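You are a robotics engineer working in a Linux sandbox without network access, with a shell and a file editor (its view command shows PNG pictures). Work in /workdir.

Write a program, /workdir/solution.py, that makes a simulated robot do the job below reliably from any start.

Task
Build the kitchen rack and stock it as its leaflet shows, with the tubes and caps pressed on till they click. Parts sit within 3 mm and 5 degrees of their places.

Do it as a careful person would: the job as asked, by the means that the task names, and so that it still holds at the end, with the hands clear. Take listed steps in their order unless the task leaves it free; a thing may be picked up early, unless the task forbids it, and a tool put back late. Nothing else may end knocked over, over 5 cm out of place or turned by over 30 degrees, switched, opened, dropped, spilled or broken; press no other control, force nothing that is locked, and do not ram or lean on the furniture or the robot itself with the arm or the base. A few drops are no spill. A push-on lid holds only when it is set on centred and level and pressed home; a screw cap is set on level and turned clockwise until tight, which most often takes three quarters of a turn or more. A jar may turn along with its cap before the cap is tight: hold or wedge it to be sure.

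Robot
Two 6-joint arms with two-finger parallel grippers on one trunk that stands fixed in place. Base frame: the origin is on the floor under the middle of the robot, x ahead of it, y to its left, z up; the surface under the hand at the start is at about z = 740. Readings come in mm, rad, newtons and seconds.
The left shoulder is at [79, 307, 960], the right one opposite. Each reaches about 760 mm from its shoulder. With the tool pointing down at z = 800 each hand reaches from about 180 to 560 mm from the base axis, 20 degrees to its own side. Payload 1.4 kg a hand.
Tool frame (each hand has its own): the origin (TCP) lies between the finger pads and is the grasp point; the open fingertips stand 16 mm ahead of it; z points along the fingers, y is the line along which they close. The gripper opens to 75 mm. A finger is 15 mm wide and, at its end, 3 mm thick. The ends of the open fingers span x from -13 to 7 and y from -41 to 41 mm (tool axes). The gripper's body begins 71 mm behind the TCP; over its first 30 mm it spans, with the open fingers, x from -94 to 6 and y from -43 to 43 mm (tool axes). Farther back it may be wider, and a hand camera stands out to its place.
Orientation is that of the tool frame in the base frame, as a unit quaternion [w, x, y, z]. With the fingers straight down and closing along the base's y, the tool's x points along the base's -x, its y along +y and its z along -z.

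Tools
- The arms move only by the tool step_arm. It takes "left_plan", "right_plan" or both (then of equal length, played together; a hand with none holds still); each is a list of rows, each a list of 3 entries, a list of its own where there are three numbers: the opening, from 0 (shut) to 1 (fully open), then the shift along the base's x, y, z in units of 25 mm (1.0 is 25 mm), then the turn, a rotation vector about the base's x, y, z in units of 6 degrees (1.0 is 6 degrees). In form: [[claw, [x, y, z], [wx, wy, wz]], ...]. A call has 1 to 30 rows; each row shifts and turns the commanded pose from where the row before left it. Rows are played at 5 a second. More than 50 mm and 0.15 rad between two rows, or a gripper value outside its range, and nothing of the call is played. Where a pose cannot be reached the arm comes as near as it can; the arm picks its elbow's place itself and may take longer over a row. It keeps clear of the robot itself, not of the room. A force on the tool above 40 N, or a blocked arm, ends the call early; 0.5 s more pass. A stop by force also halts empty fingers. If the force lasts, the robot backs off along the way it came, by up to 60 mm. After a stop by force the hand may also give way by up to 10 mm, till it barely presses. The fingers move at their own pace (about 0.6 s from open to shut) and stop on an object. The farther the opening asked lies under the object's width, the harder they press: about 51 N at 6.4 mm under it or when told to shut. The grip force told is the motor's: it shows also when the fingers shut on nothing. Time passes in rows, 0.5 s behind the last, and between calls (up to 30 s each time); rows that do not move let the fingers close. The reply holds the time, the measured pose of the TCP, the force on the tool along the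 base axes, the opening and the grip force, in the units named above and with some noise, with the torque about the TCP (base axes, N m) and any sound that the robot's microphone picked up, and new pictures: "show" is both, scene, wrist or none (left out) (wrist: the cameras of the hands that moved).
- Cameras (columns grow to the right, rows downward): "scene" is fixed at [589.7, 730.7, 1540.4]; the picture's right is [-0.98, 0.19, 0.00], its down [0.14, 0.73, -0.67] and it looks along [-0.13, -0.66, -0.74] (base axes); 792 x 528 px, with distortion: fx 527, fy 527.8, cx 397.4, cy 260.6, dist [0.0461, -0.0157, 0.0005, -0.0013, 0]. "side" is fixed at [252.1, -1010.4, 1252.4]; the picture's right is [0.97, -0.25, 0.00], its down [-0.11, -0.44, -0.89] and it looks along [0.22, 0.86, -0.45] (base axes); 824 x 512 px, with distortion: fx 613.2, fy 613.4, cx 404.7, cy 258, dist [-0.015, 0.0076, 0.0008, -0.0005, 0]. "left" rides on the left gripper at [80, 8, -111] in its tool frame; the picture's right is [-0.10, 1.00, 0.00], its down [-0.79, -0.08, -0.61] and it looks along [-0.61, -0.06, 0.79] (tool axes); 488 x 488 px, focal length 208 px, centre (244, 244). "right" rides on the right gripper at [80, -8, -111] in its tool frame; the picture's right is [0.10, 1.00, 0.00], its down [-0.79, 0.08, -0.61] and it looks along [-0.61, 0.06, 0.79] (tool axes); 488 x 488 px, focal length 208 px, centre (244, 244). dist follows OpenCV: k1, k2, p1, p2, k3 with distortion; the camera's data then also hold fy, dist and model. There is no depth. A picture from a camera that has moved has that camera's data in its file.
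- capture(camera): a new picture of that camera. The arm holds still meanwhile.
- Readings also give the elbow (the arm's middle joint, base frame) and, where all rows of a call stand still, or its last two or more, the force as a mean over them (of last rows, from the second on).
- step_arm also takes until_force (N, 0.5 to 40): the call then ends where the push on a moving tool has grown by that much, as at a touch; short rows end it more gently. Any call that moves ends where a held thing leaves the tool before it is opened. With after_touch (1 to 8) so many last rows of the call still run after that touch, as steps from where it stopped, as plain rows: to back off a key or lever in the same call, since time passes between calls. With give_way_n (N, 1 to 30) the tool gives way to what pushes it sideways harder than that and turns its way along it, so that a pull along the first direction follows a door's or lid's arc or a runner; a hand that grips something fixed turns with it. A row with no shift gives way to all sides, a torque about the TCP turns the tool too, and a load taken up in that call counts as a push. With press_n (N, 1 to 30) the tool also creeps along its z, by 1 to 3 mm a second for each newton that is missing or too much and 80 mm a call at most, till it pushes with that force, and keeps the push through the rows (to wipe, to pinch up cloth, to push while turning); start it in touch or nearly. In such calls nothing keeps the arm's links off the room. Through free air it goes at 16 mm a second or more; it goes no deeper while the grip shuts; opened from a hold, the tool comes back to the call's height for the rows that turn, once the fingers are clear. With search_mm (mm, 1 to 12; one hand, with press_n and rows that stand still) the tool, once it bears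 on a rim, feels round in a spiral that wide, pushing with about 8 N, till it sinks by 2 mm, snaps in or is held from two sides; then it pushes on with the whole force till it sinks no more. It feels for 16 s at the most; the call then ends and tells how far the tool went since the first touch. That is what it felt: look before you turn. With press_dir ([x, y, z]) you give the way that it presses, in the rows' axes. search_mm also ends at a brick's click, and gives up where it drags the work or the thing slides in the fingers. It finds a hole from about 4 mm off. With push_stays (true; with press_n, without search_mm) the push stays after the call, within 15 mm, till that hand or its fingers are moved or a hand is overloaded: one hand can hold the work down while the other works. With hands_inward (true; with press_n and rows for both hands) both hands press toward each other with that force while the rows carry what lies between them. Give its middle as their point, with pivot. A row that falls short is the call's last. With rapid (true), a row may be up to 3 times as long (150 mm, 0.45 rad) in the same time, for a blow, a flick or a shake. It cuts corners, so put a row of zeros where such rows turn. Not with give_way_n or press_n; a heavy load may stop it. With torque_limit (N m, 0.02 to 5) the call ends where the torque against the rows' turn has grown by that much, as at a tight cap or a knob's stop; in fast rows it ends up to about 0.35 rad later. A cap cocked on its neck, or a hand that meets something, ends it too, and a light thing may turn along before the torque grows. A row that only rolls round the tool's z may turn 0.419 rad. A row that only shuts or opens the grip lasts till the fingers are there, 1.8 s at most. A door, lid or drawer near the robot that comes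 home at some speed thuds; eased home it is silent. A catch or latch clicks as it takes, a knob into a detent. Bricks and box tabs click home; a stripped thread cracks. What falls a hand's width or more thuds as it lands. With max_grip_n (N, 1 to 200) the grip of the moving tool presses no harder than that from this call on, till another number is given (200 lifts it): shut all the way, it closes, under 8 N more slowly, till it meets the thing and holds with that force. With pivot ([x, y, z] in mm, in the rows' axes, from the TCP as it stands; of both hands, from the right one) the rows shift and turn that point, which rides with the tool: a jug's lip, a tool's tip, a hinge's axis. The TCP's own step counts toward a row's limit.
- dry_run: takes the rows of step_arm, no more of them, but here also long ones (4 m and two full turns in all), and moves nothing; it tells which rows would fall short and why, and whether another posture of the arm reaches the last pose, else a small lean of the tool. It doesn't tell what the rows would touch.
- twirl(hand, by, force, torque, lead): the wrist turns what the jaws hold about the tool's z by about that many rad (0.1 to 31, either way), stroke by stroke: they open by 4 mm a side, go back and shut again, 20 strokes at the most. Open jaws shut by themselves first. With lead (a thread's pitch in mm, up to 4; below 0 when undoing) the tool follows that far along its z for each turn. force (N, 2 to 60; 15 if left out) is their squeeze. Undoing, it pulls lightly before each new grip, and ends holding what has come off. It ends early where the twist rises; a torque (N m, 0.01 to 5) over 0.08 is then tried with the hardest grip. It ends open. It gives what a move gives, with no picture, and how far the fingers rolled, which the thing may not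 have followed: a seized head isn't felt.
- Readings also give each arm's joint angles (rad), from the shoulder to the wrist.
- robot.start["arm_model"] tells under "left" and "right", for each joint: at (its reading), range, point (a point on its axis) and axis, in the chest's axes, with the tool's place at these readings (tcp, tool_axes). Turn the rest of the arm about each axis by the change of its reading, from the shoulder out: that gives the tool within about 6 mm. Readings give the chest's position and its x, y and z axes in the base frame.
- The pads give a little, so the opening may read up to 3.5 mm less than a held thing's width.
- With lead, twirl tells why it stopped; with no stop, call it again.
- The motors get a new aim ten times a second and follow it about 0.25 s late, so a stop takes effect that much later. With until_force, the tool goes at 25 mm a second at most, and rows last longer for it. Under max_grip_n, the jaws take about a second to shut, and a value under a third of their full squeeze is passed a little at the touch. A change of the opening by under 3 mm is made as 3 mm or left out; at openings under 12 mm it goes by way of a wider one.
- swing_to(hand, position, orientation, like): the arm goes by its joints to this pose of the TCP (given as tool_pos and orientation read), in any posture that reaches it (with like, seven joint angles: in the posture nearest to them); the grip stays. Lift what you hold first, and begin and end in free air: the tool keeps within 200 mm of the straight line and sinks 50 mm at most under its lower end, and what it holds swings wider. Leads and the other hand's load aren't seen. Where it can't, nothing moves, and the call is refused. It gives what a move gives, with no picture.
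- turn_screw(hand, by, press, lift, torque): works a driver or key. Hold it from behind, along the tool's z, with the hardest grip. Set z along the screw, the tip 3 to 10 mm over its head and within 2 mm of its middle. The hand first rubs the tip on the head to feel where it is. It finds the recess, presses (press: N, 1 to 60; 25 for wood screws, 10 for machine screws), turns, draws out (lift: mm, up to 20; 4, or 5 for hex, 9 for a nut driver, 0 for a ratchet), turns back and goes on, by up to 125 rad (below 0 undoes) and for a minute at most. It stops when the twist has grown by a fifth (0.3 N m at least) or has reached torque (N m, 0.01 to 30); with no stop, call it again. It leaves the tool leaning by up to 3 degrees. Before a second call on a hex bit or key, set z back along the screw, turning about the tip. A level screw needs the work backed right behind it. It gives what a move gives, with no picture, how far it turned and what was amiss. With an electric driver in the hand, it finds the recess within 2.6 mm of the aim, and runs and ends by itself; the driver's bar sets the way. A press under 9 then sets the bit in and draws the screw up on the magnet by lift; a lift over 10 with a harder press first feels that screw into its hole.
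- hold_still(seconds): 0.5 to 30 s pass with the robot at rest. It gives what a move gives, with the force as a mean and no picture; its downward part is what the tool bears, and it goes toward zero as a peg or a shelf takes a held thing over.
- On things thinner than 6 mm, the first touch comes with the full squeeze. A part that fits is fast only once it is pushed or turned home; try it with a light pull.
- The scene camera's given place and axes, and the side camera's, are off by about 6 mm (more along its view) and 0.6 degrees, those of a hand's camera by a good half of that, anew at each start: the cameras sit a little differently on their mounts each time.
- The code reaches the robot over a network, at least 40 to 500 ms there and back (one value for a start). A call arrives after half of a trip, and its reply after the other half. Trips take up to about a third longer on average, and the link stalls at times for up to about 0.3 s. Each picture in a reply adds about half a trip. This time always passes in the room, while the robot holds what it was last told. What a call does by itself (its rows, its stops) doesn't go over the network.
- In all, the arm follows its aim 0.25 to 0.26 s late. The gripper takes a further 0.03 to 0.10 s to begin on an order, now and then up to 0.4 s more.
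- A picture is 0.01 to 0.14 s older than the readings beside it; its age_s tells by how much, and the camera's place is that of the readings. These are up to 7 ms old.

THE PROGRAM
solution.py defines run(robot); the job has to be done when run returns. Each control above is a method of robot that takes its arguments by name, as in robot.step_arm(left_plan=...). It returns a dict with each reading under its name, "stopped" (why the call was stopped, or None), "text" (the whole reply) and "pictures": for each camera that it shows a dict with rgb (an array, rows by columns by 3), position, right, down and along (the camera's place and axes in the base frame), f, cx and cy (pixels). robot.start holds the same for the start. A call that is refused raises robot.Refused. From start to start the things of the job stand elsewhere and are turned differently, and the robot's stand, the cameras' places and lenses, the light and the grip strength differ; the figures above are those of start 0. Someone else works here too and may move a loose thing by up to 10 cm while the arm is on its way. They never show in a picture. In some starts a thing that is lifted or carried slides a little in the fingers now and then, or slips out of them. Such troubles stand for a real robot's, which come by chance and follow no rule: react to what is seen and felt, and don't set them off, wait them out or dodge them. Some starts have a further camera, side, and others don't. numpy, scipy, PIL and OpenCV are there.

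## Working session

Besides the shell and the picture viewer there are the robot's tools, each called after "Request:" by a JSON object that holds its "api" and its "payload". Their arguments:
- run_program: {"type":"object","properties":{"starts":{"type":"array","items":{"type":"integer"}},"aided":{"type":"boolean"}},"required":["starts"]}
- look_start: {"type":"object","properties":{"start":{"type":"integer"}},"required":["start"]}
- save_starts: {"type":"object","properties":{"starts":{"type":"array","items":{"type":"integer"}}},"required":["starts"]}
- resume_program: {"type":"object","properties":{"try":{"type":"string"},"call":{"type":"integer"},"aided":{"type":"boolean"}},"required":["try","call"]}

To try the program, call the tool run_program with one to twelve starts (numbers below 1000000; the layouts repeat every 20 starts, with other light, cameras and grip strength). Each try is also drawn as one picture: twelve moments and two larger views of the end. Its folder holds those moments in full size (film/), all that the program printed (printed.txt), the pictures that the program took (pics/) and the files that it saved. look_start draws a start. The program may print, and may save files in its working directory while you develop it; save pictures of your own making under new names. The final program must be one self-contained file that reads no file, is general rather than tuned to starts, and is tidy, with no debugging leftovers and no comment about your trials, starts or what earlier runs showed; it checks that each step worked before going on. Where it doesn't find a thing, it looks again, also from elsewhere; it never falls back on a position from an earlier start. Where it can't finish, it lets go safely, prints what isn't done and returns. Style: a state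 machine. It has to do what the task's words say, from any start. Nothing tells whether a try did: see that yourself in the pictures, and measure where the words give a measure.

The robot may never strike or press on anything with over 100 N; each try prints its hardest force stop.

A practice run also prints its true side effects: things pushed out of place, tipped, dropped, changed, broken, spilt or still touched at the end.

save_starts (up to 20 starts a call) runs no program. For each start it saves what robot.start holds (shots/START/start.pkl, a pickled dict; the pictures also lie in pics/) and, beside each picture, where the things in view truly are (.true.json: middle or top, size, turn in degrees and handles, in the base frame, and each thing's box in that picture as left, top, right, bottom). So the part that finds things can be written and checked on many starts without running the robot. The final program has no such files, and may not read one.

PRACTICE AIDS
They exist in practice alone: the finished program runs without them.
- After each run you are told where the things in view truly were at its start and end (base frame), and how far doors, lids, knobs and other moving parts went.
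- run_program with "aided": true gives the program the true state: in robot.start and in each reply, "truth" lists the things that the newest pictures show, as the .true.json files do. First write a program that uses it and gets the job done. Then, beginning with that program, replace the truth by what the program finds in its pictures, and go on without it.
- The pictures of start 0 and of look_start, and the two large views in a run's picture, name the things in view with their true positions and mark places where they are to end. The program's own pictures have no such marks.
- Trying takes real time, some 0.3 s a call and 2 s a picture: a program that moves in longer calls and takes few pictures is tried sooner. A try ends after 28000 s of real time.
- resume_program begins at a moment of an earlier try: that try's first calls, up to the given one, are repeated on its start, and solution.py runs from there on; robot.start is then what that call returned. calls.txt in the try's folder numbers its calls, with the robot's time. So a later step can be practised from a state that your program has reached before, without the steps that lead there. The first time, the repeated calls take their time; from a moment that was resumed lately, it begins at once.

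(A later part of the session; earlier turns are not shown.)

View /tmp/v.png

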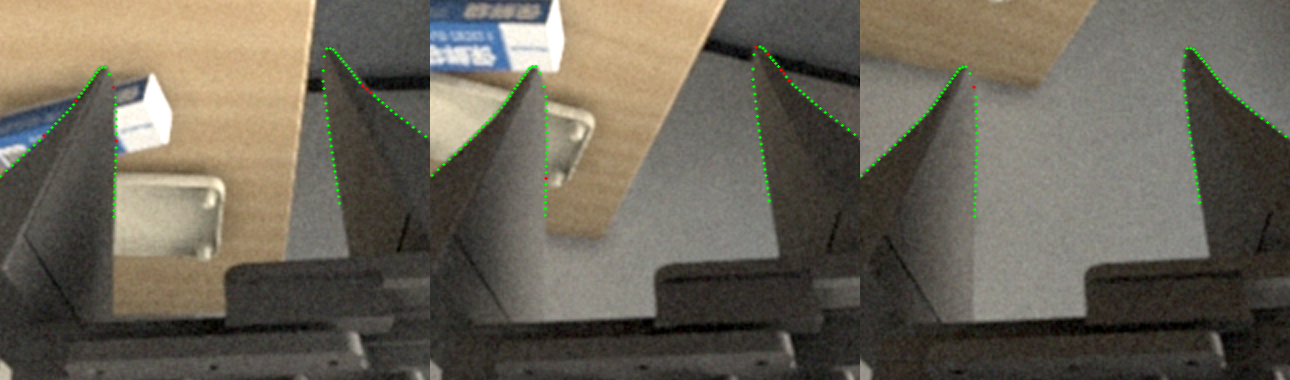

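```bash
cd /workdir; ls; wc -l src/*; cat build.sh; ls dev; ls -d runs/* 2>/dev/null | tail -20
```

```text
build.sh
dev
pics
runs
shots
solution.py
src
start0
   163 src/p1_geometry.py
   242 src/p2_shapes.py
   321 src/p3_vision.py
   127 src/p3z_finding.py
    95 src/p4_arm.py
    96 src/p5_space.py
   165 src/p6_cell.py
   205 src/p6z_scout.py
   141 src/p7_plan.py
   237 src/p7z_planner.py
   219 src/p8_skills.py
   115 src/p9_job.py
  2126 total
#!/bin/bash
cd /workdir; python3 - "$@" <<'P'
import glob,sys
s='\n\n\n'.join(open(f).read().strip('\n') for f in sorted(glob.glob('src/p*.py')))+'\n'
if 'dev' in sys.argv: s+=open('dev/trace.py').read()
compile(s,'s','exec');open('solution.py','w').write(s);print(len(s.split('\n')),'lines')
P
__pycache__
ba0.py
bal.py
cal0.py
cal1.py
cal2.py
col0.py
core.py
cov0.py
det0.py
det1.py
det10.py
det2.py
det3.py
det4.py
det5.py
det6.py
det7.py
det8.py
det9.py
ed.py
ekf0.py
ev.sh
fing.py
fing2.py
first.py
fit0.py
fric0.py
kin.py
lab.py
len0.py
lg.sh
mont.py
mot.py
plan0.py
reach0.py
reach1.py
reach2.py
sh.py
sim0.py
sim1.py
site0.py
smoke.py
snap.py
snaps.py
t1.py
t2.py
t3.py
t4.py
trace.py
tri.py
truth.py
v0.py
vv.py
y0.py
y1.py
y2.py
runs/025_start0
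runs/026_start21
runs/026_start23
runs/026_start28
runs/026_start31
runs/027_start21
runs/027_start28
runs/027_start31
runs/027_start32
runs/027_start33
runs/027_start34
runs/028_start21
runs/029_start20
runs/029_start26
runs/029_start28
runs/029_start31
runs/029_start32
runs/029_start33
runs/029_start34
runs/029_start38
```

```bash
cd /workdir; cat src/p1_geometry.py src/p2_shapes.py src/p3_vision.py
```

```text
"""Builds the kitchen rack and stocks it as its leaflet shows.

The arms are soft and their readings are off, so every step is guided by the hand
cameras: known outlines are fitted to the pictures, and one Kalman filter keeps the
errors of both arms and the places of all parts. Units are mm, rad and newtons.
"""
import collections
import contextlib
import functools
import itertools

import cv2
import numpy as np
from scipy.ndimage import distance_transform_edt, map_coordinates
from scipy.sparse.csgraph import dijkstra
from scipy.spatial import ConvexHull, cKDTree
from scipy.spatial.transform import Rotation

# ---------------------------------------------------------------- geometry

X, Y, Z = np.eye(3)
DEG = np.pi / 180
TABLE_Z = 740.0


def norm(v):
    return np.linalg.norm(v, axis=-1)


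def unit(v):
    return v / (norm(v)[..., None] + 1e-12)


def frame(R=np.eye(3), p=(0, 0, 0)):
    """Pose matrices from rotations and places; both may be stacks."""
    R, p = np.asarray(R, float), np.asarray(p, float)
    T = np.zeros(np.broadcast_shapes(R.shape[:-2], p.shape[:-1]) + (4, 4))
    T[..., :3, :3], T[..., :3, 3], T[..., 3, 3] = R, p, 1
    return T


def shift(x=0.0, y=0.0, z=0.0):
    return frame(p=np.stack(np.broadcast_arrays(x, y, z), -1))


def spin(axis, angle):
    """Turn about the x, y or z axis (0, 1, 2)."""
    angle = np.asarray(angle, float)
    T = np.zeros(angle.shape + (4, 4))
    i, j = (axis + 1) % 3, (axis + 2) % 3
    T[..., i, i] = T[..., j, j] = np.cos(angle)
    T[..., j, i], T[..., i, j] = np.sin(angle), -np.sin(angle)
    T[..., axis, axis] = T[..., 3, 3] = 1
    return T


def inverse(T):
    R = np.swapaxes(T[..., :3, :3], -1, -2)
    return frame(R, -(R @ T[..., :3, 3:])[..., 0])


def apply(T, points):
    return points @ np.swapaxes(T[..., :3, :3], -1, -2) + T[..., None, :3, 3]


def moved(T, by):
    """The pose shifted along the world's axes."""
    return frame(T[..., :3, :3], T[..., :3, 3] + by)


def nudge(twist):
    """Pose of a small shift and turn, given as six numbers."""
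    return frame(Rotation.from_rotvec(twist[..., 3:]).as_matrix(), twist[..., :3])


def twist_of(T):
    return np.concatenate([T[..., :3, 3], Rotation.from_matrix(T[..., :3, :3]).as_rotvec()], -1)


def adjoint(T):
    """Takes a twist in T's own axes to the axes that T is given in."""
    R, p = T[:3, :3], T[:3, 3]
    return np.block([[R, np.cross(p, R.T).T], [np.zeros((3, 3)), R]])


def heading(v):
    return np.arctan2(v[..., 1], v[..., 0])


def angle_between(a, b):
    return np.arccos(np.clip((unit(a) * unit(b)).sum(-1), -1, 1))


def blend(A, B, n):
    """n poses from just after A up to B, with the origin on a straight line."""
    u = np.arange(1, n + 1)[:, None] / n
    turn = Rotation.from_matrix(B[:3, :3] @ A[:3, :3].T).as_rotvec()
    return frame(Rotation.from_rotvec(u * turn).as_matrix() @ A[:3, :3], A[:3, 3] + u * (B - A)[:3, 3])


# ---------------------------------------------------------------- arm kinematics

# The first joint is kept short of its end, where the arm would swing into the trunk.
JOINT_LOW = np.array([-2.583, -1.536, 0.035, -1.536, 0.035, -2.059])
JOINT_HIGH = np.array([1.12, 2.059, 3.054, 1.536, 3.107, 2.059])
JOINT_STIFFNESS = np.array([300, 320, 300, 15, 15, 15]) * 1000.0
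UPPER_ARM, FOREARM, WRIST_DROP = 264.0, (245.0, 60.0), 74.0
FINGERS_DOWN = frame(np.diag([-1.0, 1, -1]))
WRIST_TO_TOOL = FINGERS_DOWN @ shift(44, 0, 166.3)


def link_frames(side, q):
    """Frames behind each of the six joints, then the tool's; side is 1 for left, -1 for right."""
    q = np.moveaxis(np.asarray(q, float), -1, 0)
    steps = (shift(60, 300 * side, 960) @ spin(2, -side * q[0]),
             shift(20) @ spin(1, q[1]),
             shift(z=UPPER_ARM) @ spin(1, q[2] - np.pi / 2),
             shift(FOREARM[0], 0, FOREARM[1]) @ spin(1, q[3] - np.pi / 2),
             shift(z=-WRIST_DROP) @ spin(0, side * (q[4] - np.pi / 2)),
             spin(2, side * q[5]),
             WRIST_TO_TOOL)
    return list(itertools.accumulate(steps, np.matmul))


def joint_slack(q):
    """About how far (mm) the hand can go before a joint is at its end."""
    return 200 * np.minimum(q - JOINT_LOW, JOINT_HIGH - q).min(-1)


def joints_for(side, tool):
    """Joint angles for tool poses, and the slack (mm) left to full stretch or to a joint's end."""
    wrist = tool @ inverse(WRIST_TO_TOOL)
    w = wrist[..., :3, 3] - (60, 300 * side, 960)
    swing = heading(w)
    M = spin(2, -swing) @ wrist
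    pitch = np.arctan2(M[..., 0, 2], M[..., 2, 2])
    lean = np.arcsin(np.clip(-M[..., 1, 2], -1, 1))
    roll = np.arctan2(M[..., 1, 0], M[..., 1, 1])
    r = np.hypot(w[..., 0], w[..., 1]) - 20 + WRIST_DROP * np.sin(pitch)
    z = w[..., 2] + WRIST_DROP * np.cos(pitch)
    a, b, span = UPPER_ARM, np.hypot(*FOREARM), np.hypot(r, z)
    d = np.clip(span, 30, a + b - 1e-6)
    rise = np.arctan2(z, r)
    upper = np.pi / 2 - rise - np.arccos((a * a + d * d - b * b) / (2 * a * d))
    fore = np.arctan2(FOREARM[1], FOREARM[0]) - rise + np.arccos((b * b + d * d - a * a) / (2 * b * d))
    q = np.stack([-side * swing, upper, fore - upper + np.pi / 2, pitch - fore + np.pi / 2,
                  side * lean + np.pi / 2, side * roll], -1)
    return q, np.minimum(a + b - span, joint_slack(q))


def bearing_down(side, q, point, force):
    """The joint angles to command, so that the soft joints bear down with a force at a point of the tool."""
    signs, links = (-side, 1, 1, 1, side, side), link_frames(side, q)
    at = links[-1][..., :3, :3] @ point + links[-1][..., :3, 3]
    lift = [s * np.cross(T[..., :3, k], at - T[..., :3, 3])[..., 2] for T, k, s in zip(links, (2, 1, 1, 1, 0, 2), signs)]
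    return q - np.stack(lift, -1) * force / JOINT_STIFFNESS


def aimed(azimuth, tilt, roll=0.0):
    """Tool turned from straight down: leaning by tilt toward azimuth, then about its closing normal."""
    return spin(2, azimuth) @ spin(0, roll) @ spin(1, -np.asarray(tilt, float)) @ FINGERS_DOWN


# ---------------------------------------------------------------- shapes

TRAY_HALF, TRAY_CORNER, TRAY_WALL, TRAY_FLOOR, TRAY_RIM = (115.0, 75.0), 14.0, 2.5, 4.0, 18.0
PEGS = np.array([[97.0, 57, 0], [-97, 57, 0], [-97, -57, 0], [97, -57, 0]])
PEG_RADIUS, PEG_TOP, COLLAR_RADIUS = 7.6, 32.0, 12.0
BASE_PADS, SHELF_FEET = 3.0, 12.0
TUBE_RADIUS, TUBE_BORE = 11.0, 8.0
CAP_RADIUS, CAP_HEIGHT = 12.0, 21.0
BOX_LENGTH, BOX_WIDTH = 180.0, 56.0
FULL_OPENING, FINGERTIP = 75.0, 16.0

# Colours are log(R/G) and log(B/G); those of the parts are given less the table's, each with its spread.
USUAL_TABLE = (0.17, -0.3)
GREEN = [(-0.58, 0.08, 0.24, 0.16)]
BEIGE = [(-0.13, 0.14, 0.06, 0.07)]
ORANGE = [(0.50, -0.60, 0.17, 0.30)]
STEEL = [(-0.17, 0.27, 0.09, 0.14)]
BLUE = [(-0.65, 0.65, 0.30, 0.22), (-0.16, 0.25, 0.08, 0.10)]
PINK = [(0.22, 0.34, 0.14, 0.13), (0.60, 0.40, 0.30, 0.20)]
WOOD = [(0.0, 0.0, 0.09, 0.12)]
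YELLOW = [(0.04, -0.90, 0.12, 0.35), (0.22, -0.30, 0.12, 0.16)]


class Hull:
    """A convex piece of a solid."""

    def __init__(self, points):
        self.points = np.asarray(points, float)
        self.planes = np.unique(ConvexHull(self.points).equations.round(5), axis=0)
        self.middle = (self.points.min(0) + self.points.max(0)) / 2
        self.radius = norm(self.points - self.middle).max()


def block(xs, ys, zs):
    return Hull(list(itertools.product(xs, ys, zs)))


def around(n):
    a = (np.arange(n) + 0.5) * 2 * np.pi / n
    return np.c_[np.cos(a), np.sin(a), np.zeros(n)]


def column(at, profile, n=16):
    """Upright round piece; profile lists (height, radius)."""
    return Hull(np.vstack([at + around(n) * r * 1.01 + Z * z for z, r in profile]))


def line(a, b, n):
    """Samples on an edge: their places, and the half step to the next one."""
    a, b = np.asarray(a, float), np.asarray(b, float)
    return a + (np.arange(n)[:, None] + 0.5) / n * (b - a), np.tile((b - a) / n / 2, (n, 1))


def ring(at, radius, n):
    return at + around(n) * radius, np.cross(Z, around(n)) * radius * np.pi / n * 0.6


def rounded_outline(inset):
    """Corner arcs of the tray's outline, in order, as (points, outward normals)."""
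    normals = around(16)
    centres = np.sign(normals) * (TRAY_HALF[0] - TRAY_CORNER, TRAY_HALF[1] - TRAY_CORNER, 0)
    return centres + normals * (TRAY_CORNER - inset), normals


def tray_loop(inset, z):
    points, normals = rounded_outline(inset)
    a, b = TRAY_HALF[0] - inset, TRAY_HALF[1] - inset
    u, v = TRAY_HALF[0] - TRAY_CORNER, TRAY_HALF[1] - TRAY_CORNER
    return ([(points + Z * z, np.cross(Z, normals) * 1.5)]
            + [line((-u, s * b, z), (u, s * b, z), 24) for s in (1, -1)]
            + [line((s * a, -v, z), (s * a, v, z), 15) for s in (1, -1)])


def outside(a, b):
    return np.hypot(np.maximum(a, 0), np.maximum(b, 0)) + np.minimum(np.maximum(a, b), 0)


def lattice(xs, ys, zs, radius=0.0):
    return [(*p, radius) for p in itertools.product(xs, ys, zs)]


class Shape:
    """A solid with the edges by which it is known in a picture.

    Outlines count only where something else lies behind them, creases wherever they show.
    Flanks are upright cones (place, z0, r0, z1, r1, samples) whose edges depend on the eye.
    For keeping clear, a shape is also given as blocks (x, y, half x, half y, corner radius,
    bottom, top; mirrored in x and y) and as a cloud of balls (x, y, z, radius).
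    """

    def __init__(self, hulls, colours, outlines=(), creases=(), flanks=(), blocks=(), balls=(), shiny=False):
        self.hulls, self.colours, self.flanks, self.shiny = hulls, np.array(colours), flanks, shiny
        self.outlines, self.creases = list(outlines), list(creases)
        self.blocks, self.balls = blocks, np.array(balls, float)
        self.corners = np.vstack([h.points for h in hulls])
        self.low, self.high = self.corners.min(0), self.corners.max(0)
        self.radius, self.middle = norm(self.corners).max(), (self.low + self.high) / 2

    def distance(self, points):
        """From points in the shape's axes to its blocks."""
        x, y, z = np.abs(points[..., 0]), np.abs(points[..., 1]), points[..., 2]
        nearest = np.inf
        for cx, cy, hx, hy, r, bottom, top in self.blocks:
            flat = outside(np.abs(x - cx) - hx + r, np.abs(y - cy) - hy + r) - r
            nearest = np.minimum(nearest, outside(flat, np.maximum(bottom - z, z - top)))
        return nearest

    def edges(self, eye):
        """Samples on the edges: their places, their steps, the edge that each lies on and whether that is a crease."""
        parts = list(self.outlines)
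        for at, z0, r0, z1, r1, n in self.flanks:
            to_eye = (eye - at)[:2]
            half = np.arccos(np.clip((r0 + (r1 - r0) * (eye[2] - z0) / (z1 - z0)) / norm(to_eye), -1, 1))
            for a in heading(to_eye) + half, heading(to_eye) - half:
                out = np.array([np.cos(a), np.sin(a), 0])
                parts.append(line(at + out * r0 + Z * z0, at + out * r1 + Z * z1, n))
        points, steps = zip(*parts, *self.creases)
        edge = np.repeat(np.arange(len(points)), [len(p) for p in points])
        return np.vstack(points), np.vstack(steps), edge, edge >= len(parts)

    def depth(self, eye, rays):
        """How far unit rays from the eye run before they meet the solid."""
        nearest = np.full(len(rays), np.inf)
        for hull in self.hulls:
            to_hull = hull.middle - eye
            close = np.flatnonzero(to_hull @ to_hull - np.maximum(rays @ to_hull, 0) ** 2 < hull.radius ** 2)
            if len(close):
                slope = rays[close] @ hull.planes[:, :3].T + 1e-12
                t = -(hull.planes[:, :3] @ eye + hull.planes[:, 3]) / slope
                enter = np.where(slope < 0, t, -np.inf).max(1)
                hit = (enter < np.where(slope > 0, t, np.inf).min(1)) & (enter > 0)
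                nearest[close] = np.minimum(nearest[close], np.where(hit, enter, np.inf))
        return nearest


def tray_shape(colours, feet):
    """Base or shelf; the origin is the middle of its underside."""
    outer, inner, under = (rounded_outline(i)[0] for i in (-0.25, TRAY_WALL, 1.5))
    hulls = [Hull(np.vstack([under, outer + Z * 2.5, outer + Z * TRAY_FLOOR]))]
    for i in range(1, 17, 2):
        for piece in [(i + k) % 16 for k in (0, 1)], [(i + k) % 16 for k in (1, 2)]:
            wall = np.vstack([outer[piece], inner[piece]])
            hulls.append(Hull(np.vstack([wall + Z * 2.5, wall + Z * TRAY_RIM])))
    outlines = tray_loop(0, TRAY_RIM) + tray_loop(TRAY_WALL, TRAY_RIM) + tray_loop(1, 1)
    creases, flanks = [], []
    for at in PEGS:
        peg = [(TRAY_RIM, PEG_RADIUS), (PEG_TOP - 3.5, PEG_RADIUS), (PEG_TOP, 5.5)]
        hulls += [column(at, [(TRAY_FLOOR, COLLAR_RADIUS), (TRAY_RIM, COLLAR_RADIUS)]), column(at, peg)]
        creases += [ring(at + Z * TRAY_RIM, COLLAR_RADIUS, 16), ring(at + Z * PEG_TOP, 5.5, 10)]
        corner = np.sign(at) * (TRAY_HALF[0] - TRAY_CORNER, TRAY_HALF[1] - TRAY_CORNER, 0)
        flanks += [(at, TRAY_FLOOR, COLLAR_RADIUS, TRAY_RIM, COLLAR_RADIUS, 3), (at, *peg[0], *peg[1], 4),
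                   (at, *peg[1], *peg[2], 1), (corner, 3, TRAY_CORNER, TRAY_RIM - 1, TRAY_CORNER, 3)]
        if feet > BASE_PADS:
            foot = [(0, PEG_RADIUS), (3.5 - feet, PEG_RADIUS), (-feet, 5.5)]
            hulls.append(column(at, foot))
            flanks.append((at, *foot[0], *foot[1], 3))
            outlines.append(ring(at - Z * feet, 5.5, 10))
    (a, b), (px, py, _), w = TRAY_HALF, PEGS[0], TRAY_WALL / 2
    blocks = [(0, 0, a, b, TRAY_CORNER, 0, TRAY_FLOOR), (a - w, 0, w, b - 6, 0, 0, TRAY_RIM), (0, b - w, a - 6, w, 0, 0, TRAY_RIM),
              (px, py, *[COLLAR_RADIUS] * 3, 0, TRAY_RIM), (px, py, *[PEG_RADIUS] * 3, -feet, PEG_TOP)]
    balls = (lattice(np.linspace(9 - a, a - 9, 13), (9 - b, b - 9), [9], 9) + lattice((9 - a, a - 9), np.linspace(-50, 50, 7), [9], 9)
             + lattice(np.linspace(-84, 84, 8), np.linspace(-44, 44, 5), [9], 9) + lattice((-px, px), (-py, py), (7 - feet, 25), 7))
    return Shape(hulls, colours, outlines, creases, flanks, blocks, balls)


def tube_shape(length):
    """The origin is the tube's middle, z its axis."""
    origin, ends = np.zeros(3), (-length / 2, length / 2)
    profile = [(z, TUBE_RADIUS) for z in ends]
    return Shape([column(origin, profile)], STEEL, [ring(Z * z, TUBE_RADIUS, 20) for z in ends],
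                 [ring(Z * z, TUBE_BORE, 18) for z in ends], [(origin, z, TUBE_RADIUS, 0, TUBE_RADIUS, 8) for z in ends],
                 [(0, 0, *[TUBE_RADIUS] * 3, *ends)], lattice([0], [0], np.linspace(ends[0] + 9, ends[1] - 9, 7), TUBE_RADIUS), shiny=True)


def cap_shape():
    """The origin is the middle of the cap's mouth."""
    origin, profile = np.zeros(3), [(0, CAP_RADIUS), (CAP_HEIGHT, CAP_RADIUS)]
    return Shape([column(origin, profile)], GREEN, [ring(Z * z, r, 24) for z, r in profile], [],
                 [(origin, *profile[0], *profile[1], 6)], [(0, 0, *[CAP_RADIUS] * 3, 0, CAP_HEIGHT)],
< truncated lines 343-452 >
...d(across, up, tilt, turn):
    """Doubt in a pose: mm across and along its z, degrees of tilt and of turn about its z."""
    return np.array([across, across, up, tilt * DEG, tilt * DEG, turn * DEG])


class Thing:
    """Anything with a pose, given in the world or in a parent (a hand or another thing)."""

    def __init__(self, belief, kind, shape, pose, doubt, parent=None):
        self.belief, self.kind, self.shape = belief, kind, shape
        self.local, self.parent, self.at = pose, parent, belief.add(doubt)
        belief.things.append(self)

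    @property
    def pose(self):
        return self.local if self.parent is None else self.parent.pose @ self.local

    @property
    def place(self):
        return self.pose[:3, 3]

    def jacobian(self):
        J = self.belief.columns(self.at, adjoint(self.pose))
        return J if self.parent is None else J + self.parent.jacobian()

    def put(self, local, doubt, parent=None):
        self.local, self.parent = local, parent
        self.belief.forget(self.at, doubt)

    def loosen(self, doubt, axes=np.eye(4)):
        """Adds doubt, which is given along axes that have this pose on the thing."""
        root = adjoint(axes) * doubt
        self.belief.P[self.at, self.at] += root @ root.T


class Picture:
    """A camera's picture, with its colours measured against the table's."""

    def __init__(self, data, camera, table_colour):
        self.camera, self.silhouettes = camera, {}
        self.rgb = data["rgb"].astype(np.float32)
        self.size = np.array(self.rgb.shape[1::-1])
        self.focal, self.centre = data["f"], np.array([data["cx"], data["cy"]]) - 0.5
        soft = cv2.GaussianBlur(self.rgb, (0, 0), 1.0)
        self.noise = 1.0 + 2.0 * np.median(np.abs(self.rgb - soft)[::3, ::3])
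        self.light = soft.mean(2) + 2
        self.table_colour = np.float32(table_colour)
        self.colour = np.log(soft[..., [0, 2]] + 2) - np.log(soft[..., 1:2] + 2) - self.table_colour

    def true_table_colour(self, hand):
        """The colour that most of the table has in this picture."""
        grid = np.mgrid[240:720:8, -520:580:8, TABLE_Z:TABLE_Z + 1].reshape(3, -1).T
        local = apply(inverse(self.camera.pose), grid)
        colours, found = self.lookup(self.colour, local[self.lookup(~self.covered([hand]), local)]), np.zeros(2)
        for width in (0.25, 0.15, 0.1, 0.1):
            found = np.median(colours[norm(colours - found) < width], 0)
        return self.table_colour + found

    def project(self, points):
        """Pixels of points given in the camera's axes."""
        return points[..., :2] / np.maximum(points[..., 2:], 1) * self.focal + self.centre

    def pixels(self, points, border=3):
        uv = self.project(points)
        return uv, (points[..., 2] > 15) & (uv > border).all(-1) & (uv < self.size - 1 - border).all(-1)

    def likeness(self, colours, window=(slice(None), slice(None))):
        """From 0 to 1, how well each pixel has one of these colours."""
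        off = [(self.colour[window] - np.float32(c[:2])) / np.float32(c[2:]) for c in colours]
        return np.exp(-0.5 * np.min([(o * o).sum(-1) for o in off], 0))

    def dark(self):
        """From 0 to 1, how much darker each pixel is than its surroundings."""
        usual = cv2.medianBlur(np.uint8(np.minimum(self.light, 255)), 61) + np.float32(1)
        return np.clip((0.5 - self.light / usual) / 0.15, 0, 1)

    def wood(self):
        return self.likeness(WOOD) * (1 - self.dark)

    def silhouette(self, thing):
        """On a coarse grid, the pixels whose rays meet the thing."""
        width, height = self.size
        uv = np.mgrid[1.5:width:4, 1.5:height:4].T
        rays = unit(np.dstack([(uv - self.centre) / self.focal, np.ones(uv.shape[:2])])).reshape(-1, 3)
        pose = inverse(self.camera.pose) @ thing.pose
        return np.isfinite(thing.shape.depth(inverse(pose)[:3, 3], rays @ pose[:3, :3])).reshape(uv.shape[:2])

    def covered(self, things):
        """The pixels that show one of these things, or lie next to one."""
        for thing in things:
            if thing not in self.silhouettes:
                self.silhouettes[thing] = self.silhouette(thing)
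        mask = np.uint8(np.any([self.silhouettes[thing] for thing in things], 0))
        return cv2.dilate(cv2.resize(mask, tuple(self.size), interpolation=cv2.INTER_NEAREST), np.ones((5, 5), np.uint8)) > 0

    def lookup(self, image, points):
        """The image's values at points given in the camera's axes; zero beyond its borders."""
        uv = np.clip(self.project(points) + 1.5, 0, self.size + 1).astype(int) * (points[..., 2:] > 15)
        return np.pad(image, ((1, 1), (1, 1)) + ((0, 0),) * (image.ndim - 2))[uv[..., 1], uv[..., 0]]

    def sample(self, image, uv):
        flat = uv.reshape(len(uv), -1, 2).astype(np.float32)
        values = cv2.remap(image, flat, None, cv2.INTER_LINEAR, borderMode=cv2.BORDER_REPLICATE)
        return values.reshape(uv.shape[:-1] + image.shape[2:])


class Outline:
    """The edges of a shape that a picture should show, with the shape at a pose in the camera's axes.

    Each edge may show a little off its true place, and more so on shiny metal: these are its biases.
    """

    def __init__(self, picture, shape, pose, screens):
        self.picture, self.shape = picture, shape
        eye = inverse(pose)[:3, 3]
        samples = shape.edges(eye)
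        seen = picture.pixels(apply(pose, samples[0]), 4)[1]
        points, steps, edge, crease = (values[seen] for values in samples)
        at = apply(pose, points)
        along = picture.project(apply(pose, points + steps)) - picture.project(at)
        normal = unit(along)[:, ::-1] * (1, -1)
        aside = np.c_[normal, np.zeros(len(at))] * at[:, 2:] / picture.focal
        far = norm(at)
        own = shape.depth(eye, unit(np.vstack([at + 0.9 * aside, at - 0.9 * aside])) @ pose[:3, :3]).reshape(2, -1)
        wide = unit(np.vstack([at + 2.5 * aside, at - 2.5 * aside]))
        other = np.full(len(wide), np.inf)
        for screen, screen_pose in screens:
            other = np.minimum(other, screen.depth(inverse(screen_pose)[:3, 3], wide @ screen_pose[:3, :3]))
        free = (own.max(0) > far - 2.5) & (other.reshape(2, -1).min(0) > far - 3)
        stands_out = (own.max(0) > far + 7) & (own.min(0) < far + 7)
        keep = free & (stands_out | crease) & (norm(along) > 0.15)
        outward = np.where(own[0] < own[1], -1, 1)
        self.points, self.normal = points[keep], (normal * outward[:, None])[keep]
        doubt = outward * np.where(crease | (not shape.shiny), 0.25, 0.9)
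        self.biases = (edge[keep, None] == np.unique(edge[keep])) * doubt[keep, None]
        self.border = np.isinf(own.max(0))[keep]
        self.half = np.clip(norm(along), 0.7, 3.0)[keep]
        self.weight = np.where(self.border, 1.0, np.where(crease[keep] & shape.shiny, 1.5, 0.35)) * np.clip(norm(along)[keep], 0.3, 1.5) / 1.5

    def pixels(self, pose):
        return self.picture.project(apply(pose, self.points))

    def slopes(self, pose):
        """How each sample's pixel moves with a twist in the shape's axes."""
        step = np.array([0.05] * 3 + [0.0005] * 3)
        return np.moveaxis((self.pixels(pose @ nudge(np.diag(step))) - self.pixels(pose)) / step[:, None, None], 0, -1)

    def scorer(self, pose, blur, reach):
        """A function that rates many poses near this one by how well the edges meet the picture."""
        picture, uv = self.picture, self.pixels(pose)
        low = np.clip(uv.min(0) - reach, 0, picture.size - 8).astype(int)
        high = np.clip(uv.max(0) + reach, low + 8, picture.size).astype(int)
        window = (slice(low[1], high[1]), slice(low[0], high[0]))
        layers = np.dstack([picture.likeness(self.shape.colours, window), picture.colour[window] * 5,
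                            np.log(picture.light[window]) * 2]).astype(np.float32)
        layers = cv2.GaussianBlur(layers, (0, 0), blur)
        gy, gx = (g * np.float32(2.5 * np.hypot(blur, 1)) for g in np.gradient(layers, axis=(0, 1)))
        tensor = np.dstack([(a[..., 1:] * b[..., 1:]).sum(2) for a, b in ((gx, gx), (gx, gy), (gy, gy))])
        tensor /= tensor[..., :1] + tensor[..., 2:] + 0.4
        field = np.pad(np.dstack([gx[..., 0], gy[..., 0], tensor]), ((1, 1), (1, 1), (0, 0)))
        pick = np.unique(np.linspace(0, len(uv) - 1, 160).astype(int))
        (nx, ny), border = self.normal[pick].T, self.border[pick]
        mix = np.c_[-nx * border, -ny * border, nx * nx - 0.3, 2 * nx * ny, ny * ny - 0.3]
        mix = np.float32(mix * self.weight[pick, None] / self.weight[pick].sum())

        def score(poses):
            at = np.clip(picture.project(apply(poses, self.points[pick])) - low + 1.5, 0, high - low + 1).astype(int)
            return np.einsum("hsk,sk->h", field[at[..., 1], at[..., 0]], mix)
        return score

    def find_edges(self, pose, reach):
        """Offsets along each normal at which the picture has an edge, and how sure each one is."""
        picture, uv = self.picture, self.pixels(pose)
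        s = np.arange(-reach - 3.5, reach + 3.6, 0.5)
        along = self.normal[:, ::-1] * (1, -1) * self.half[:, None]
        grid = uv[:, None, None] + s[:, None, None] * self.normal[:, None, None]
        profile = picture.sample(picture.rgb, grid + np.linspace(-1, 1, 5)[:, None] * along[:, None, None]).mean(2)
        inner, outer = profile[:, 3:-6] + profile[:, 4:-5], profile[:, 5:-4] + profile[:, 6:-3]
        inner, outer = (inner + profile[:, 2:-7]) / 3, (outer + profile[:, 7:-2]) / 3
        level = norm(profile).mean(1, keepdims=True) + 5
        hue = norm(np.cross(inner, outer)) / level
        shade = np.abs(norm(outer) - norm(inner))
        strength = np.hypot(hue, shade * np.where(self.border, 0.2, 0.5)[:, None])
        before, here, after = strength[:, :-2], strength[:, 1:-1], strength[:, 2:]
        offset = s[5:-6] + 0.25 + 0.25 * np.clip((before - after) / np.minimum(before - 2 * here + after, -1e-6), -1, 1)
        floor = 0.012 * level + 0.25 * picture.noise
        sure = ((here >= before) & (here > after)) * here ** 2 / (here ** 2 + floor ** 2)
        sure *= np.minimum(here / (strength.max(1, keepdims=True) + 1e-6) * 2, 1)
        inside = np.log(profile[:, 1:-10] + 2)
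        off = [(inside[..., [0, 2]] - inside[..., 1:2] - picture.table_colour - c[:2]) / c[2:] for c in self.shape.colours]
        alike = np.exp(-0.125 * np.min([(o * o).sum(-1) for o in off], 0))
        return offset, sure * np.where(self.border[:, None], 0.3 + 0.7 * alike, 1)


class Fit:
    """The pose of a thing that best explains one picture, given what was believed before."""

    def __init__(self, picture, thing, screens, roughly_there=False):
        self.thing, self.quality, self.count = thing, 0.0, 0
        to_camera = inverse(picture.camera.pose)
        screens = [(shape, to_camera @ pose) for shape, pose in screens]
        self.start = to_camera @ thing.pose
        self.G = adjoint(inverse(thing.pose)) @ (thing.jacobian() - picture.camera.jacobian())
        self.prior = self.G @ thing.belief.P @ self.G.T + np.diag(spread(0.05, 0.05, 0.02, 0.02) ** 2)
        self.sight = np.r_[inverse(self.start)[:3, 3], 0, 0, 0]
        self.pixel = norm(self.sight) / picture.focal
        self.cloud = self.prior
        if roughly_there:
            near = np.diag(spread(4, 4, 4.5, 4.5) ** 2) + np.outer(self.sight, self.sight) * 0.03 ** 2
            self.cloud = np.linalg.inv(np.linalg.inv(self.prior) + np.linalg.inv(near))
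        self.step, self.surprise = np.zeros(6), 0.0
        for stage in (self.search, self.refine, self.refine):
            self.outline = Outline(picture, thing.shape, self.pose, screens)
            if self.outline.weight.sum() < 6:
                self.quality = self.count = 0.0
                return
            stage()

    @property
    def pose(self):
        return self.start @ nudge(self.step)

    def search(self):
        """Narrows a cloud of guesses down to the best, from coarse to fine."""
        slopes = self.outline.slopes(self.start)
        doubt = np.sqrt(np.percentile(np.einsum("sik,kl,sil->s", slopes, self.cloud, slopes), 80))
        if doubt < 1.0:
            return
        rng, root = np.random.default_rng(0), np.linalg.cholesky(self.cloud)
        guesses = rng.normal(size=(int(np.clip(200 * doubt, 400, 2500)), 6)) * 1.3
        blur = np.clip(doubt / 3, 1.2, 4)
        for width in (0.45, 0.3, 0.2, 0.12, 0.08):
            score = self.outline.scorer(self.start, blur, 4 * doubt + 8)
            rating = score(self.start @ nudge(guesses @ root.T)) - 0.004 * (guesses ** 2).sum(1)
            best = guesses[np.argsort(-rating)[:20]]
            pairs = rng.integers(0, 20, (3, 350))
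            fresh = best[pairs[0] // 2] + 0.6 * (best[pairs[1]] - best[pairs[2]])
            guesses = np.vstack([best, fresh + rng.normal(size=fresh.shape) * width * min(1, 3 / doubt)])
            blur = max(blur * 0.7, 0.8)
        self.step = root @ best[0]

    def refine(self):
        outline = self.outline
        offset, sure = outline.find_edges(self.pose, 3)
        J = np.c_[np.einsum("si,sik->sk", outline.normal, outline.slopes(self.pose)), outline.biases]
        state = np.r_[self.step, np.zeros(J.shape[1] - 6)]
        offset, stiffness = offset + (J @ state)[:, None], np.eye(len(state))
        stiffness[:6, :6] = np.linalg.inv(self.prior)
        scale = min(1, 40 / outline.weight.sum()) / 0.4 ** 2
        for width in (1.5, 1.1, 0.8, 0.7, 0.6):
            miss = offset - (J @ state)[:, None]
            vote = sure * np.exp(-0.5 * (miss / width) ** 2)
            total = vote.sum(1)
            weight = scale * outline.weight * total / (total + 0.15)
            whole = J.T @ (J * weight[:, None]) + stiffness
            state += np.linalg.solve(whole, J.T @ (weight * (vote * miss).sum(1) / (total + 1e-9)) - stiffness @ state)
        self.step, self.information = state[:6], np.linalg.inv(np.linalg.inv(whole)[:6, :6]) - stiffness[:6, :6]
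        self.met = (sure * (np.abs(miss) < 0.9)).max(1)
        self.quality = np.average(self.met, weights=outline.weight)
        self.count = outline.weight.sum()
        self.surprise = np.sqrt(self.step @ stiffness[:6, :6] @ self.step)

    def accept(self):
        """Takes the fit in, allowing for errors that all its edges share."""
        shared = np.diag((spread(0.3, 0.3, 0.15, 0.15) * self.pixel) ** 2)
        shared += np.outer(self.sight, self.sight) * (0.002 + 0.4 * self.pixel / self.thing.shape.radius) ** 2
        soften = np.linalg.inv(np.eye(6) + self.information @ shared)
        information = soften @ self.information
        stiffness = np.linalg.inv(self.prior)
        step = np.linalg.solve(stiffness + information, soften @ (stiffness + self.information) @ self.step)
        self.thing.belief.update(self.G, step, information)
```

```bash
cd /workdir; sed -n 176,242p src/p2_shapes.py; sed -n 1,50p src/p3_vision.py; cat src/p3z_finding.py
```

```text
    """The origin is the middle of the cap's mouth."""
    origin, profile = np.zeros(3), [(0, CAP_RADIUS), (CAP_HEIGHT, CAP_RADIUS)]
    return Shape([column(origin, profile)], GREEN, [ring(Z * z, r, 24) for z, r in profile], [],
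                 [(origin, *profile[0], *profile[1], 6)], [(0, 0, *[CAP_RADIUS] * 3, 0, CAP_HEIGHT)],
                 [(0, 0, CAP_HEIGHT / 2, CAP_RADIUS)])


def box_shape(height, colours):
    """The origin is the middle of the box's bottom."""
    a, b = BOX_LENGTH / 2, BOX_WIDTH / 2
    hull = block((-a, a), (-b, b), (0, height))
    edges = [line(p, q, int(norm(q - p) / 12) + 6)
             for p, q in itertools.combinations(hull.points, 2) if np.count_nonzero(p - q) == 1]
    balls = lattice(np.linspace(3 - a, a - 3, 13), np.linspace(3 - b, b - 3, 4), (3, height - 3), 3)
    return Shape([hull], colours, [], edges, [], [(0, 0, a, b, 0, 0, height)], balls)


# A finger in tool axes, y from its pad: (z, x of its back, x of its front, thickness).
FINGER = [(16, -4.7, 7, 2.8), (2, -17.1, 7, 5.4), (-6, -22.2, 7, 6.6), (-20, -31.4, 7, 11.4), (-35, -48, 7, 18),
          (-50, -94, 7, 30), (-71, -94, 7, 30)]
HAND_BODY = [block((-94, 6), (-43, 43), (-90, -71)), block((-94, 7), (-43, 43), (-71, -58)),
             column(np.array([-44.0, 0, 0]), [(-90, 30), (-200, 30)], 8)]


def hand_shape(opening):
    """The gripper at an opening, in tool axes."""
    hulls, outlines = list(HAND_BODY), []
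    for s in (1, -1):
        levels = [np.array([(x, s * (opening / 2 + y), z) for x in (back, front) for y in (0.3, thick)])
                  for z, back, front, thick in FINGER]
        hulls += [Hull(np.vstack(pair)) for pair in zip(levels, levels[1:])]
        outlines += [line(a[3], b[3], n) for a, b, n in zip(levels, levels[1:], (7, 4, 8, 8))]
        outlines += [line(a[0], b[0], n) for a, b, n in zip(levels, levels[1:], (7, 4, 8))]
        outlines += [line(levels[0][2], levels[0][k], 2) for k in (0, 3)]
    return Shape(hulls, STEEL, outlines)


def finger_balls():
    """Balls that fill one finger, y from its pad."""
    z, back, front, thick = np.array(FINGER[::-1]).T
    balls = []
    for at in (14.6, 10, 5, 0, -7, -15, -25, -38, -59):
        r = min(np.interp(at, z, thick) / 2, 13)
        x0, x1 = np.interp(at, z, back) + r, 7 - r
        balls += lattice(np.linspace(x0, x1, int((x1 - x0) / (2.5 * r + 5)) + 2), [r + 0.3 + 3 * (at < -50)], [at], r)
    return np.array(balls)


FINGER_BALLS = finger_balls()
PALM_BALLS = np.array(lattice(np.linspace(-82, -6, 4), (-31, 0, 31), [-76], 13) + lattice([-44], [0], (-108, -138, -168), 31)
                      + lattice((0, 20, 40, 60), [0], [-121], 9))
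CAMERA_BALL = np.array([88.0, 8, -121, 16])
FOREARM_BALLS = np.array(lattice(np.linspace(0, FOREARM[0], 6), [0], [FOREARM[1]], 42))
WRIST_BALLS = np.array([[40.0, 0, -30, 28], [62, 0, -WRIST_DROP, 38]])


def hand_balls(side, opening):
    """Balls that fill the hand, in tool axes: the fingers' come first."""
    finger = FINGER_BALLS + (0, opening / 2, 0, 0)
    return np.vstack([finger, finger * (1, -1, 1, 1), PALM_BALLS, CAMERA_BALL * (1, side, 1, 1)])


SHAPES = {"base": tray_shape(GREEN, BASE_PADS), "beige shelf": tray_shape(BEIGE, SHELF_FEET),
          "orange shelf": tray_shape(ORANGE, SHELF_FEET), "long tube": tube_shape(85), "short tube": tube_shape(60),
          "cap": cap_shape(), "blue box": box_shape(50, BLUE), "pink box": box_shape(36, PINK), "yellow box": box_shape(40, YELLOW)}


# ---------------------------------------------------------------- belief and pictures

class Belief:
    """One Gaussian over the errors of the arms, the cameras and the parts' places."""

    def __init__(self):
        self.x, self.P = np.zeros(0), np.zeros((0, 0))
        self.things = []

    def add(self, spread, mean=0.0):
        at = slice(len(self.x), len(self.x) + len(spread))
        self.x = np.r_[self.x, np.zeros(len(spread)) + mean]
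        self.P = np.pad(self.P, (0, len(spread)))
        self.forget(at, spread)
        return at

    def forget(self, at, spread):
        self.P[at], self.P[:, at] = 0, 0
        self.P[at, at] = np.diag(np.square(spread))

    def loosen(self, at, spread):
        self.P[at, at] += np.diag(np.square(spread))

    def replace(self, at, G):
        """From now on these six errors are G times those of before."""
        PG = self.P @ G.T
        self.P[:, at], self.P[at] = PG, PG.T
        self.P[at, at] = G @ PG

    def columns(self, at, block):
        J = np.zeros((6, len(self.x)))
        J[:, at] = block
        return J

    def update(self, G, step, information):
        """Takes in a fit that moved the twist G x by step and added this information on it."""
        PG = self.P @ G.T
        S = G @ PG
        self.x += PG @ np.linalg.solve(S + 1e-12 * np.eye(6), step)
        self.P -= PG @ np.linalg.solve(information @ S + np.eye(6), information) @ PG.T
        self.P = (self.P + self.P.T) / 2
        for thing in self.things:
            thing.local = thing.local @ nudge(self.x[thing.at])
            self.x[thing.at] = 0


def spread(across, up, tilt, turn):
    """Doubt in a pose: mm across and along its z, degrees of tilt and of turn about its z."""
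    return np.array([across, across, up, tilt * DEG, tilt * DEG, turn * DEG])

# ---------------------------------------------------------------- finding parts

GRID_STEP = 8
TABLE_GRID = np.mgrid[184:1000:GRID_STEP, -760:820:GRID_STEP, TABLE_Z:TABLE_Z + 1][..., 0].transpose(1, 2, 0)


def family(kind):
    return kind.split()[-1]


def on_table(kind, turn):
    """The pose in which a part that is turned in this way rests on the table, over the origin."""
    lowest = -BASE_PADS if kind == "base" else apply(turn, SHAPES[kind].corners)[:, 2].min()
    return shift(z=TABLE_Z - lowest) @ turn


def ways_to_lie(kind):
    """Poses in which a part can rest, the usual one first."""
    upright, on_its_side = frame(), spin(1, np.pi / 2)
    turns = {"tube": (on_its_side, upright), "cap": (upright, on_its_side)}.get(family(kind), (upright,))
    return [on_table(kind, turn) for turn in turns]


def lying_doubt(kind, pose, across, turn):
    """Doubt in the pose of a part that rests on the table; a round part's turn about its axis is of no account."""
    up = np.abs(pose[2, :3]) > 0.7
    turns = np.where(up, turn, 0.05) * (1, 1, 0.001 if SHAPES[kind].radius < 60 else 1)
    return np.r_[np.where(up, 0.2, across), turns * DEG]


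Verdict = collections.namedtuple("Verdict", "filled worst_filled worst_border in_view")


class Colours:
    """Rates poses of one kind of part in a picture: its colours should fill it and the table's surround it."""

    def __init__(self, picture, kind, covered):
        self.picture, self.shape, self.to_camera = picture, SHAPES[kind], inverse(picture.camera.pose)
        own, chief = picture.likeness(self.shape.colours), picture.likeness(self.shape.colours[:1])
        if family(kind) == "tube":
            own = np.maximum(np.minimum(1 - picture.wood, 1.5 * own ** 0.25), picture.dark)
        self.layers = np.dstack([own, picture.wood, np.ones_like(own), chief]) * ~covered[..., None]
        self.body = self.shape.corners.copy()
        if family(kind) in ("base", "shelf"):
            self.body[:, 2] = np.clip(self.body[:, 2], 0, TRAY_RIM)
        low, high = self.body.min(0), self.body.max(0)
        self.middle, self.half = (low + high) / 2, (high - low) / 2
        self.core = self.middle + np.random.default_rng(0).uniform(-1, 1, (50, 3)) * (self.half - 3)
        corners = block(*zip(low - 3, high + 3)).points
        self.shell = np.vstack([line(p, q, int(norm(q - p) / norm(self.half) * 5) + 1)[0]
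                                for p, q in itertools.combinations(corners, 2) if np.count_nonzero(p - q) == 1])

    def rate(self, poses):
        """A quick rating of many poses, with the part taken as a block."""
        poses = self.to_camera @ poses
        core, shell = (self.picture.lookup(self.layers, apply(poses, points)) for points in (self.core, self.shell))
        eye = inverse(poses)[..., None, :3, 3]
        t = (self.middle + np.array([-1, 1])[:, None, None, None] * self.half - eye) / (self.shell - eye + 1e-9)
        beside = t.min(0).max(-1) > t.max(0).min(-1)
        core, shell = core.mean(-2), (shell * beside[..., None]).sum(-2) / (beside.sum(-1, keepdims=True) + 1e-9)
        filled, bordered = core[:, 0] / (core[:, 2] + 0.02), shell[:, 1] / (shell[:, 2] + 0.02)
        return (filled - 0.2) * bordered * np.minimum((core[:, 2] + shell[:, 2]) / 1.4, 1) * np.minimum(core[:, 3] * 5, 1)

    def outline(self, points):
        """The corners of the pixels' hull, for points given in the camera's axes."""
        return cv2.convexHull(np.float32(self.picture.project(points)))[:, 0].astype(float)

    def judge(self, pose):
        """How well the part's true outline at this pose agrees with the colours."""
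        picture, points = self.picture, apply(self.to_camera @ pose, self.body)
        outline = self.outline(points)
        ahead = np.roll(outline, -1, 0) - outline
        way = np.r_[0, np.cumsum(norm(ahead))]
        at = np.linspace(0, way[-1], 120, endpoint=False)
        edge = np.minimum(np.searchsorted(way, at, "right"), len(ahead)) - 1
        along = unit(ahead[edge])
        rim, out = outline[edge] + along * (at - way[edge])[:, None], along[:, ::-1] * (1, -1)
        inside = rim.mean(0) + (rim - 1.5 * out - rim.mean(0)) * np.array([1, 0.85, 0.6, 0.3])[:, None, None]
        uv = np.concatenate([inside, rim + out * np.array([2.5, 4])[:, None, None]])
        values = picture.sample(self.layers, uv) * ((uv > 0) & (uv < picture.size - 1)).all(-1, keepdims=True)
        core, shell = values[:4].mean(0), values[4:].mean(0)
        sides = np.maximum(out @ around(8)[:, :2].T, 0).T ** 4
        return Verdict(core[:, 0].mean() / (core[:, 2].mean() + 0.02), ((sides @ core[:, 0] + 0.5) / (sides @ core[:, 2] + 0.5)).min(),
                       ((sides @ shell[:, 1] + 0.5) / (sides @ shell[:, 2] + 0.5)).min(), core[:, 2].mean() * (points[:, 2].min() > 15))

    def tube_lengths(self, pose):
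        """For a tube on this pose's axis: from -1 (short) to 1 (long), and the best pose for each kind."""
        gain, found, sums = self.layers[..., 0] - 0.33 * self.layers[..., 2], {}, []
        for kind in ("long tube", "short tube"):
            poses, rated = pose @ shift(z=np.arange(-20, 21, 2.0)), []
            for each in poses:
                mask = np.zeros(gain.shape, np.uint8)
                cv2.fillConvexPoly(mask, np.int32(16 * self.outline(apply(self.to_camera @ each, SHAPES[kind].corners))), 1, shift=4)
                rated.append((gain[mask > 0].sum(), np.count_nonzero(mask)))
            rated = np.array(rated)
            best = (rated[:, 0] - 0.001 * rated[:, 1] * np.abs(np.arange(-10, 11))).argmax()
            found[kind] = poses[best]
            sums.append(rated[best])
        more_gain, more_area = sums[0] - sums[1]
        return np.clip(more_gain / (0.33 * max(more_area, 20)), -1, 1), found

    def guesses(self, rest, most):
        """The likeliest poses of a part that lies in this way, best first."""
        shape, rng = self.shape, np.random.default_rng(0)
        rest = moved(rest, -apply(rest, self.middle[None])[0] * (1, 1, 0))
        step = 1 + int(shape.radius / 70)
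        seeds = TABLE_GRID[::step, ::step].reshape(-1, 3) * (1, 1, 0)
        local = apply(self.to_camera, seeds + apply(rest, self.middle[None]))
        tint = self.picture.lookup(cv2.blur(self.layers, (3 * step ** 2,) * 2), local)
        near_table = self.picture.lookup(cv2.blur(self.layers[..., 1], (40 * step ** 2,) * 2), local)
        seeds = seeds[(tint[:, 0] > 0.4) & (tint[:, 3] > 0.15) & (near_table > 0.1) & (norm(local) < 620)]
        turns = np.arange(12 if shape.radius > 28 or abs(rest[2, 2]) < 0.5 else 1) * np.pi / 12
        places = np.c_[np.repeat(seeds[:, :2], len(turns), 0), np.tile(turns, len(seeds))]

        def posed(places):
            return shift(places[..., 0], places[..., 1]) @ spin(2, places[..., 2]) @ rest

        rating, found = np.concatenate([self.rate(posed(p)) for p in np.array_split(places, len(places) // 1000 + 1)]), []
        while len(found) < most and rating.max(initial=0) > 0.12:
            best = places[rating.argmax()]
            rating[norm(places[:, :2] - best[:2]) < 0.6 * shape.radius] = 0
            for width in (1, 0.7, 0.4, 0.25):
                tries = np.vstack([best, best + rng.normal(size=(100, 3)) * (4 * step, 4 * step, 0.12) * width])
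                rated = self.rate(posed(tries))
                best = tries[rated.argmax()]
            found.append((rated.max(), posed(best)))
        return sorted(found, key=lambda guess: -guess[0])
```

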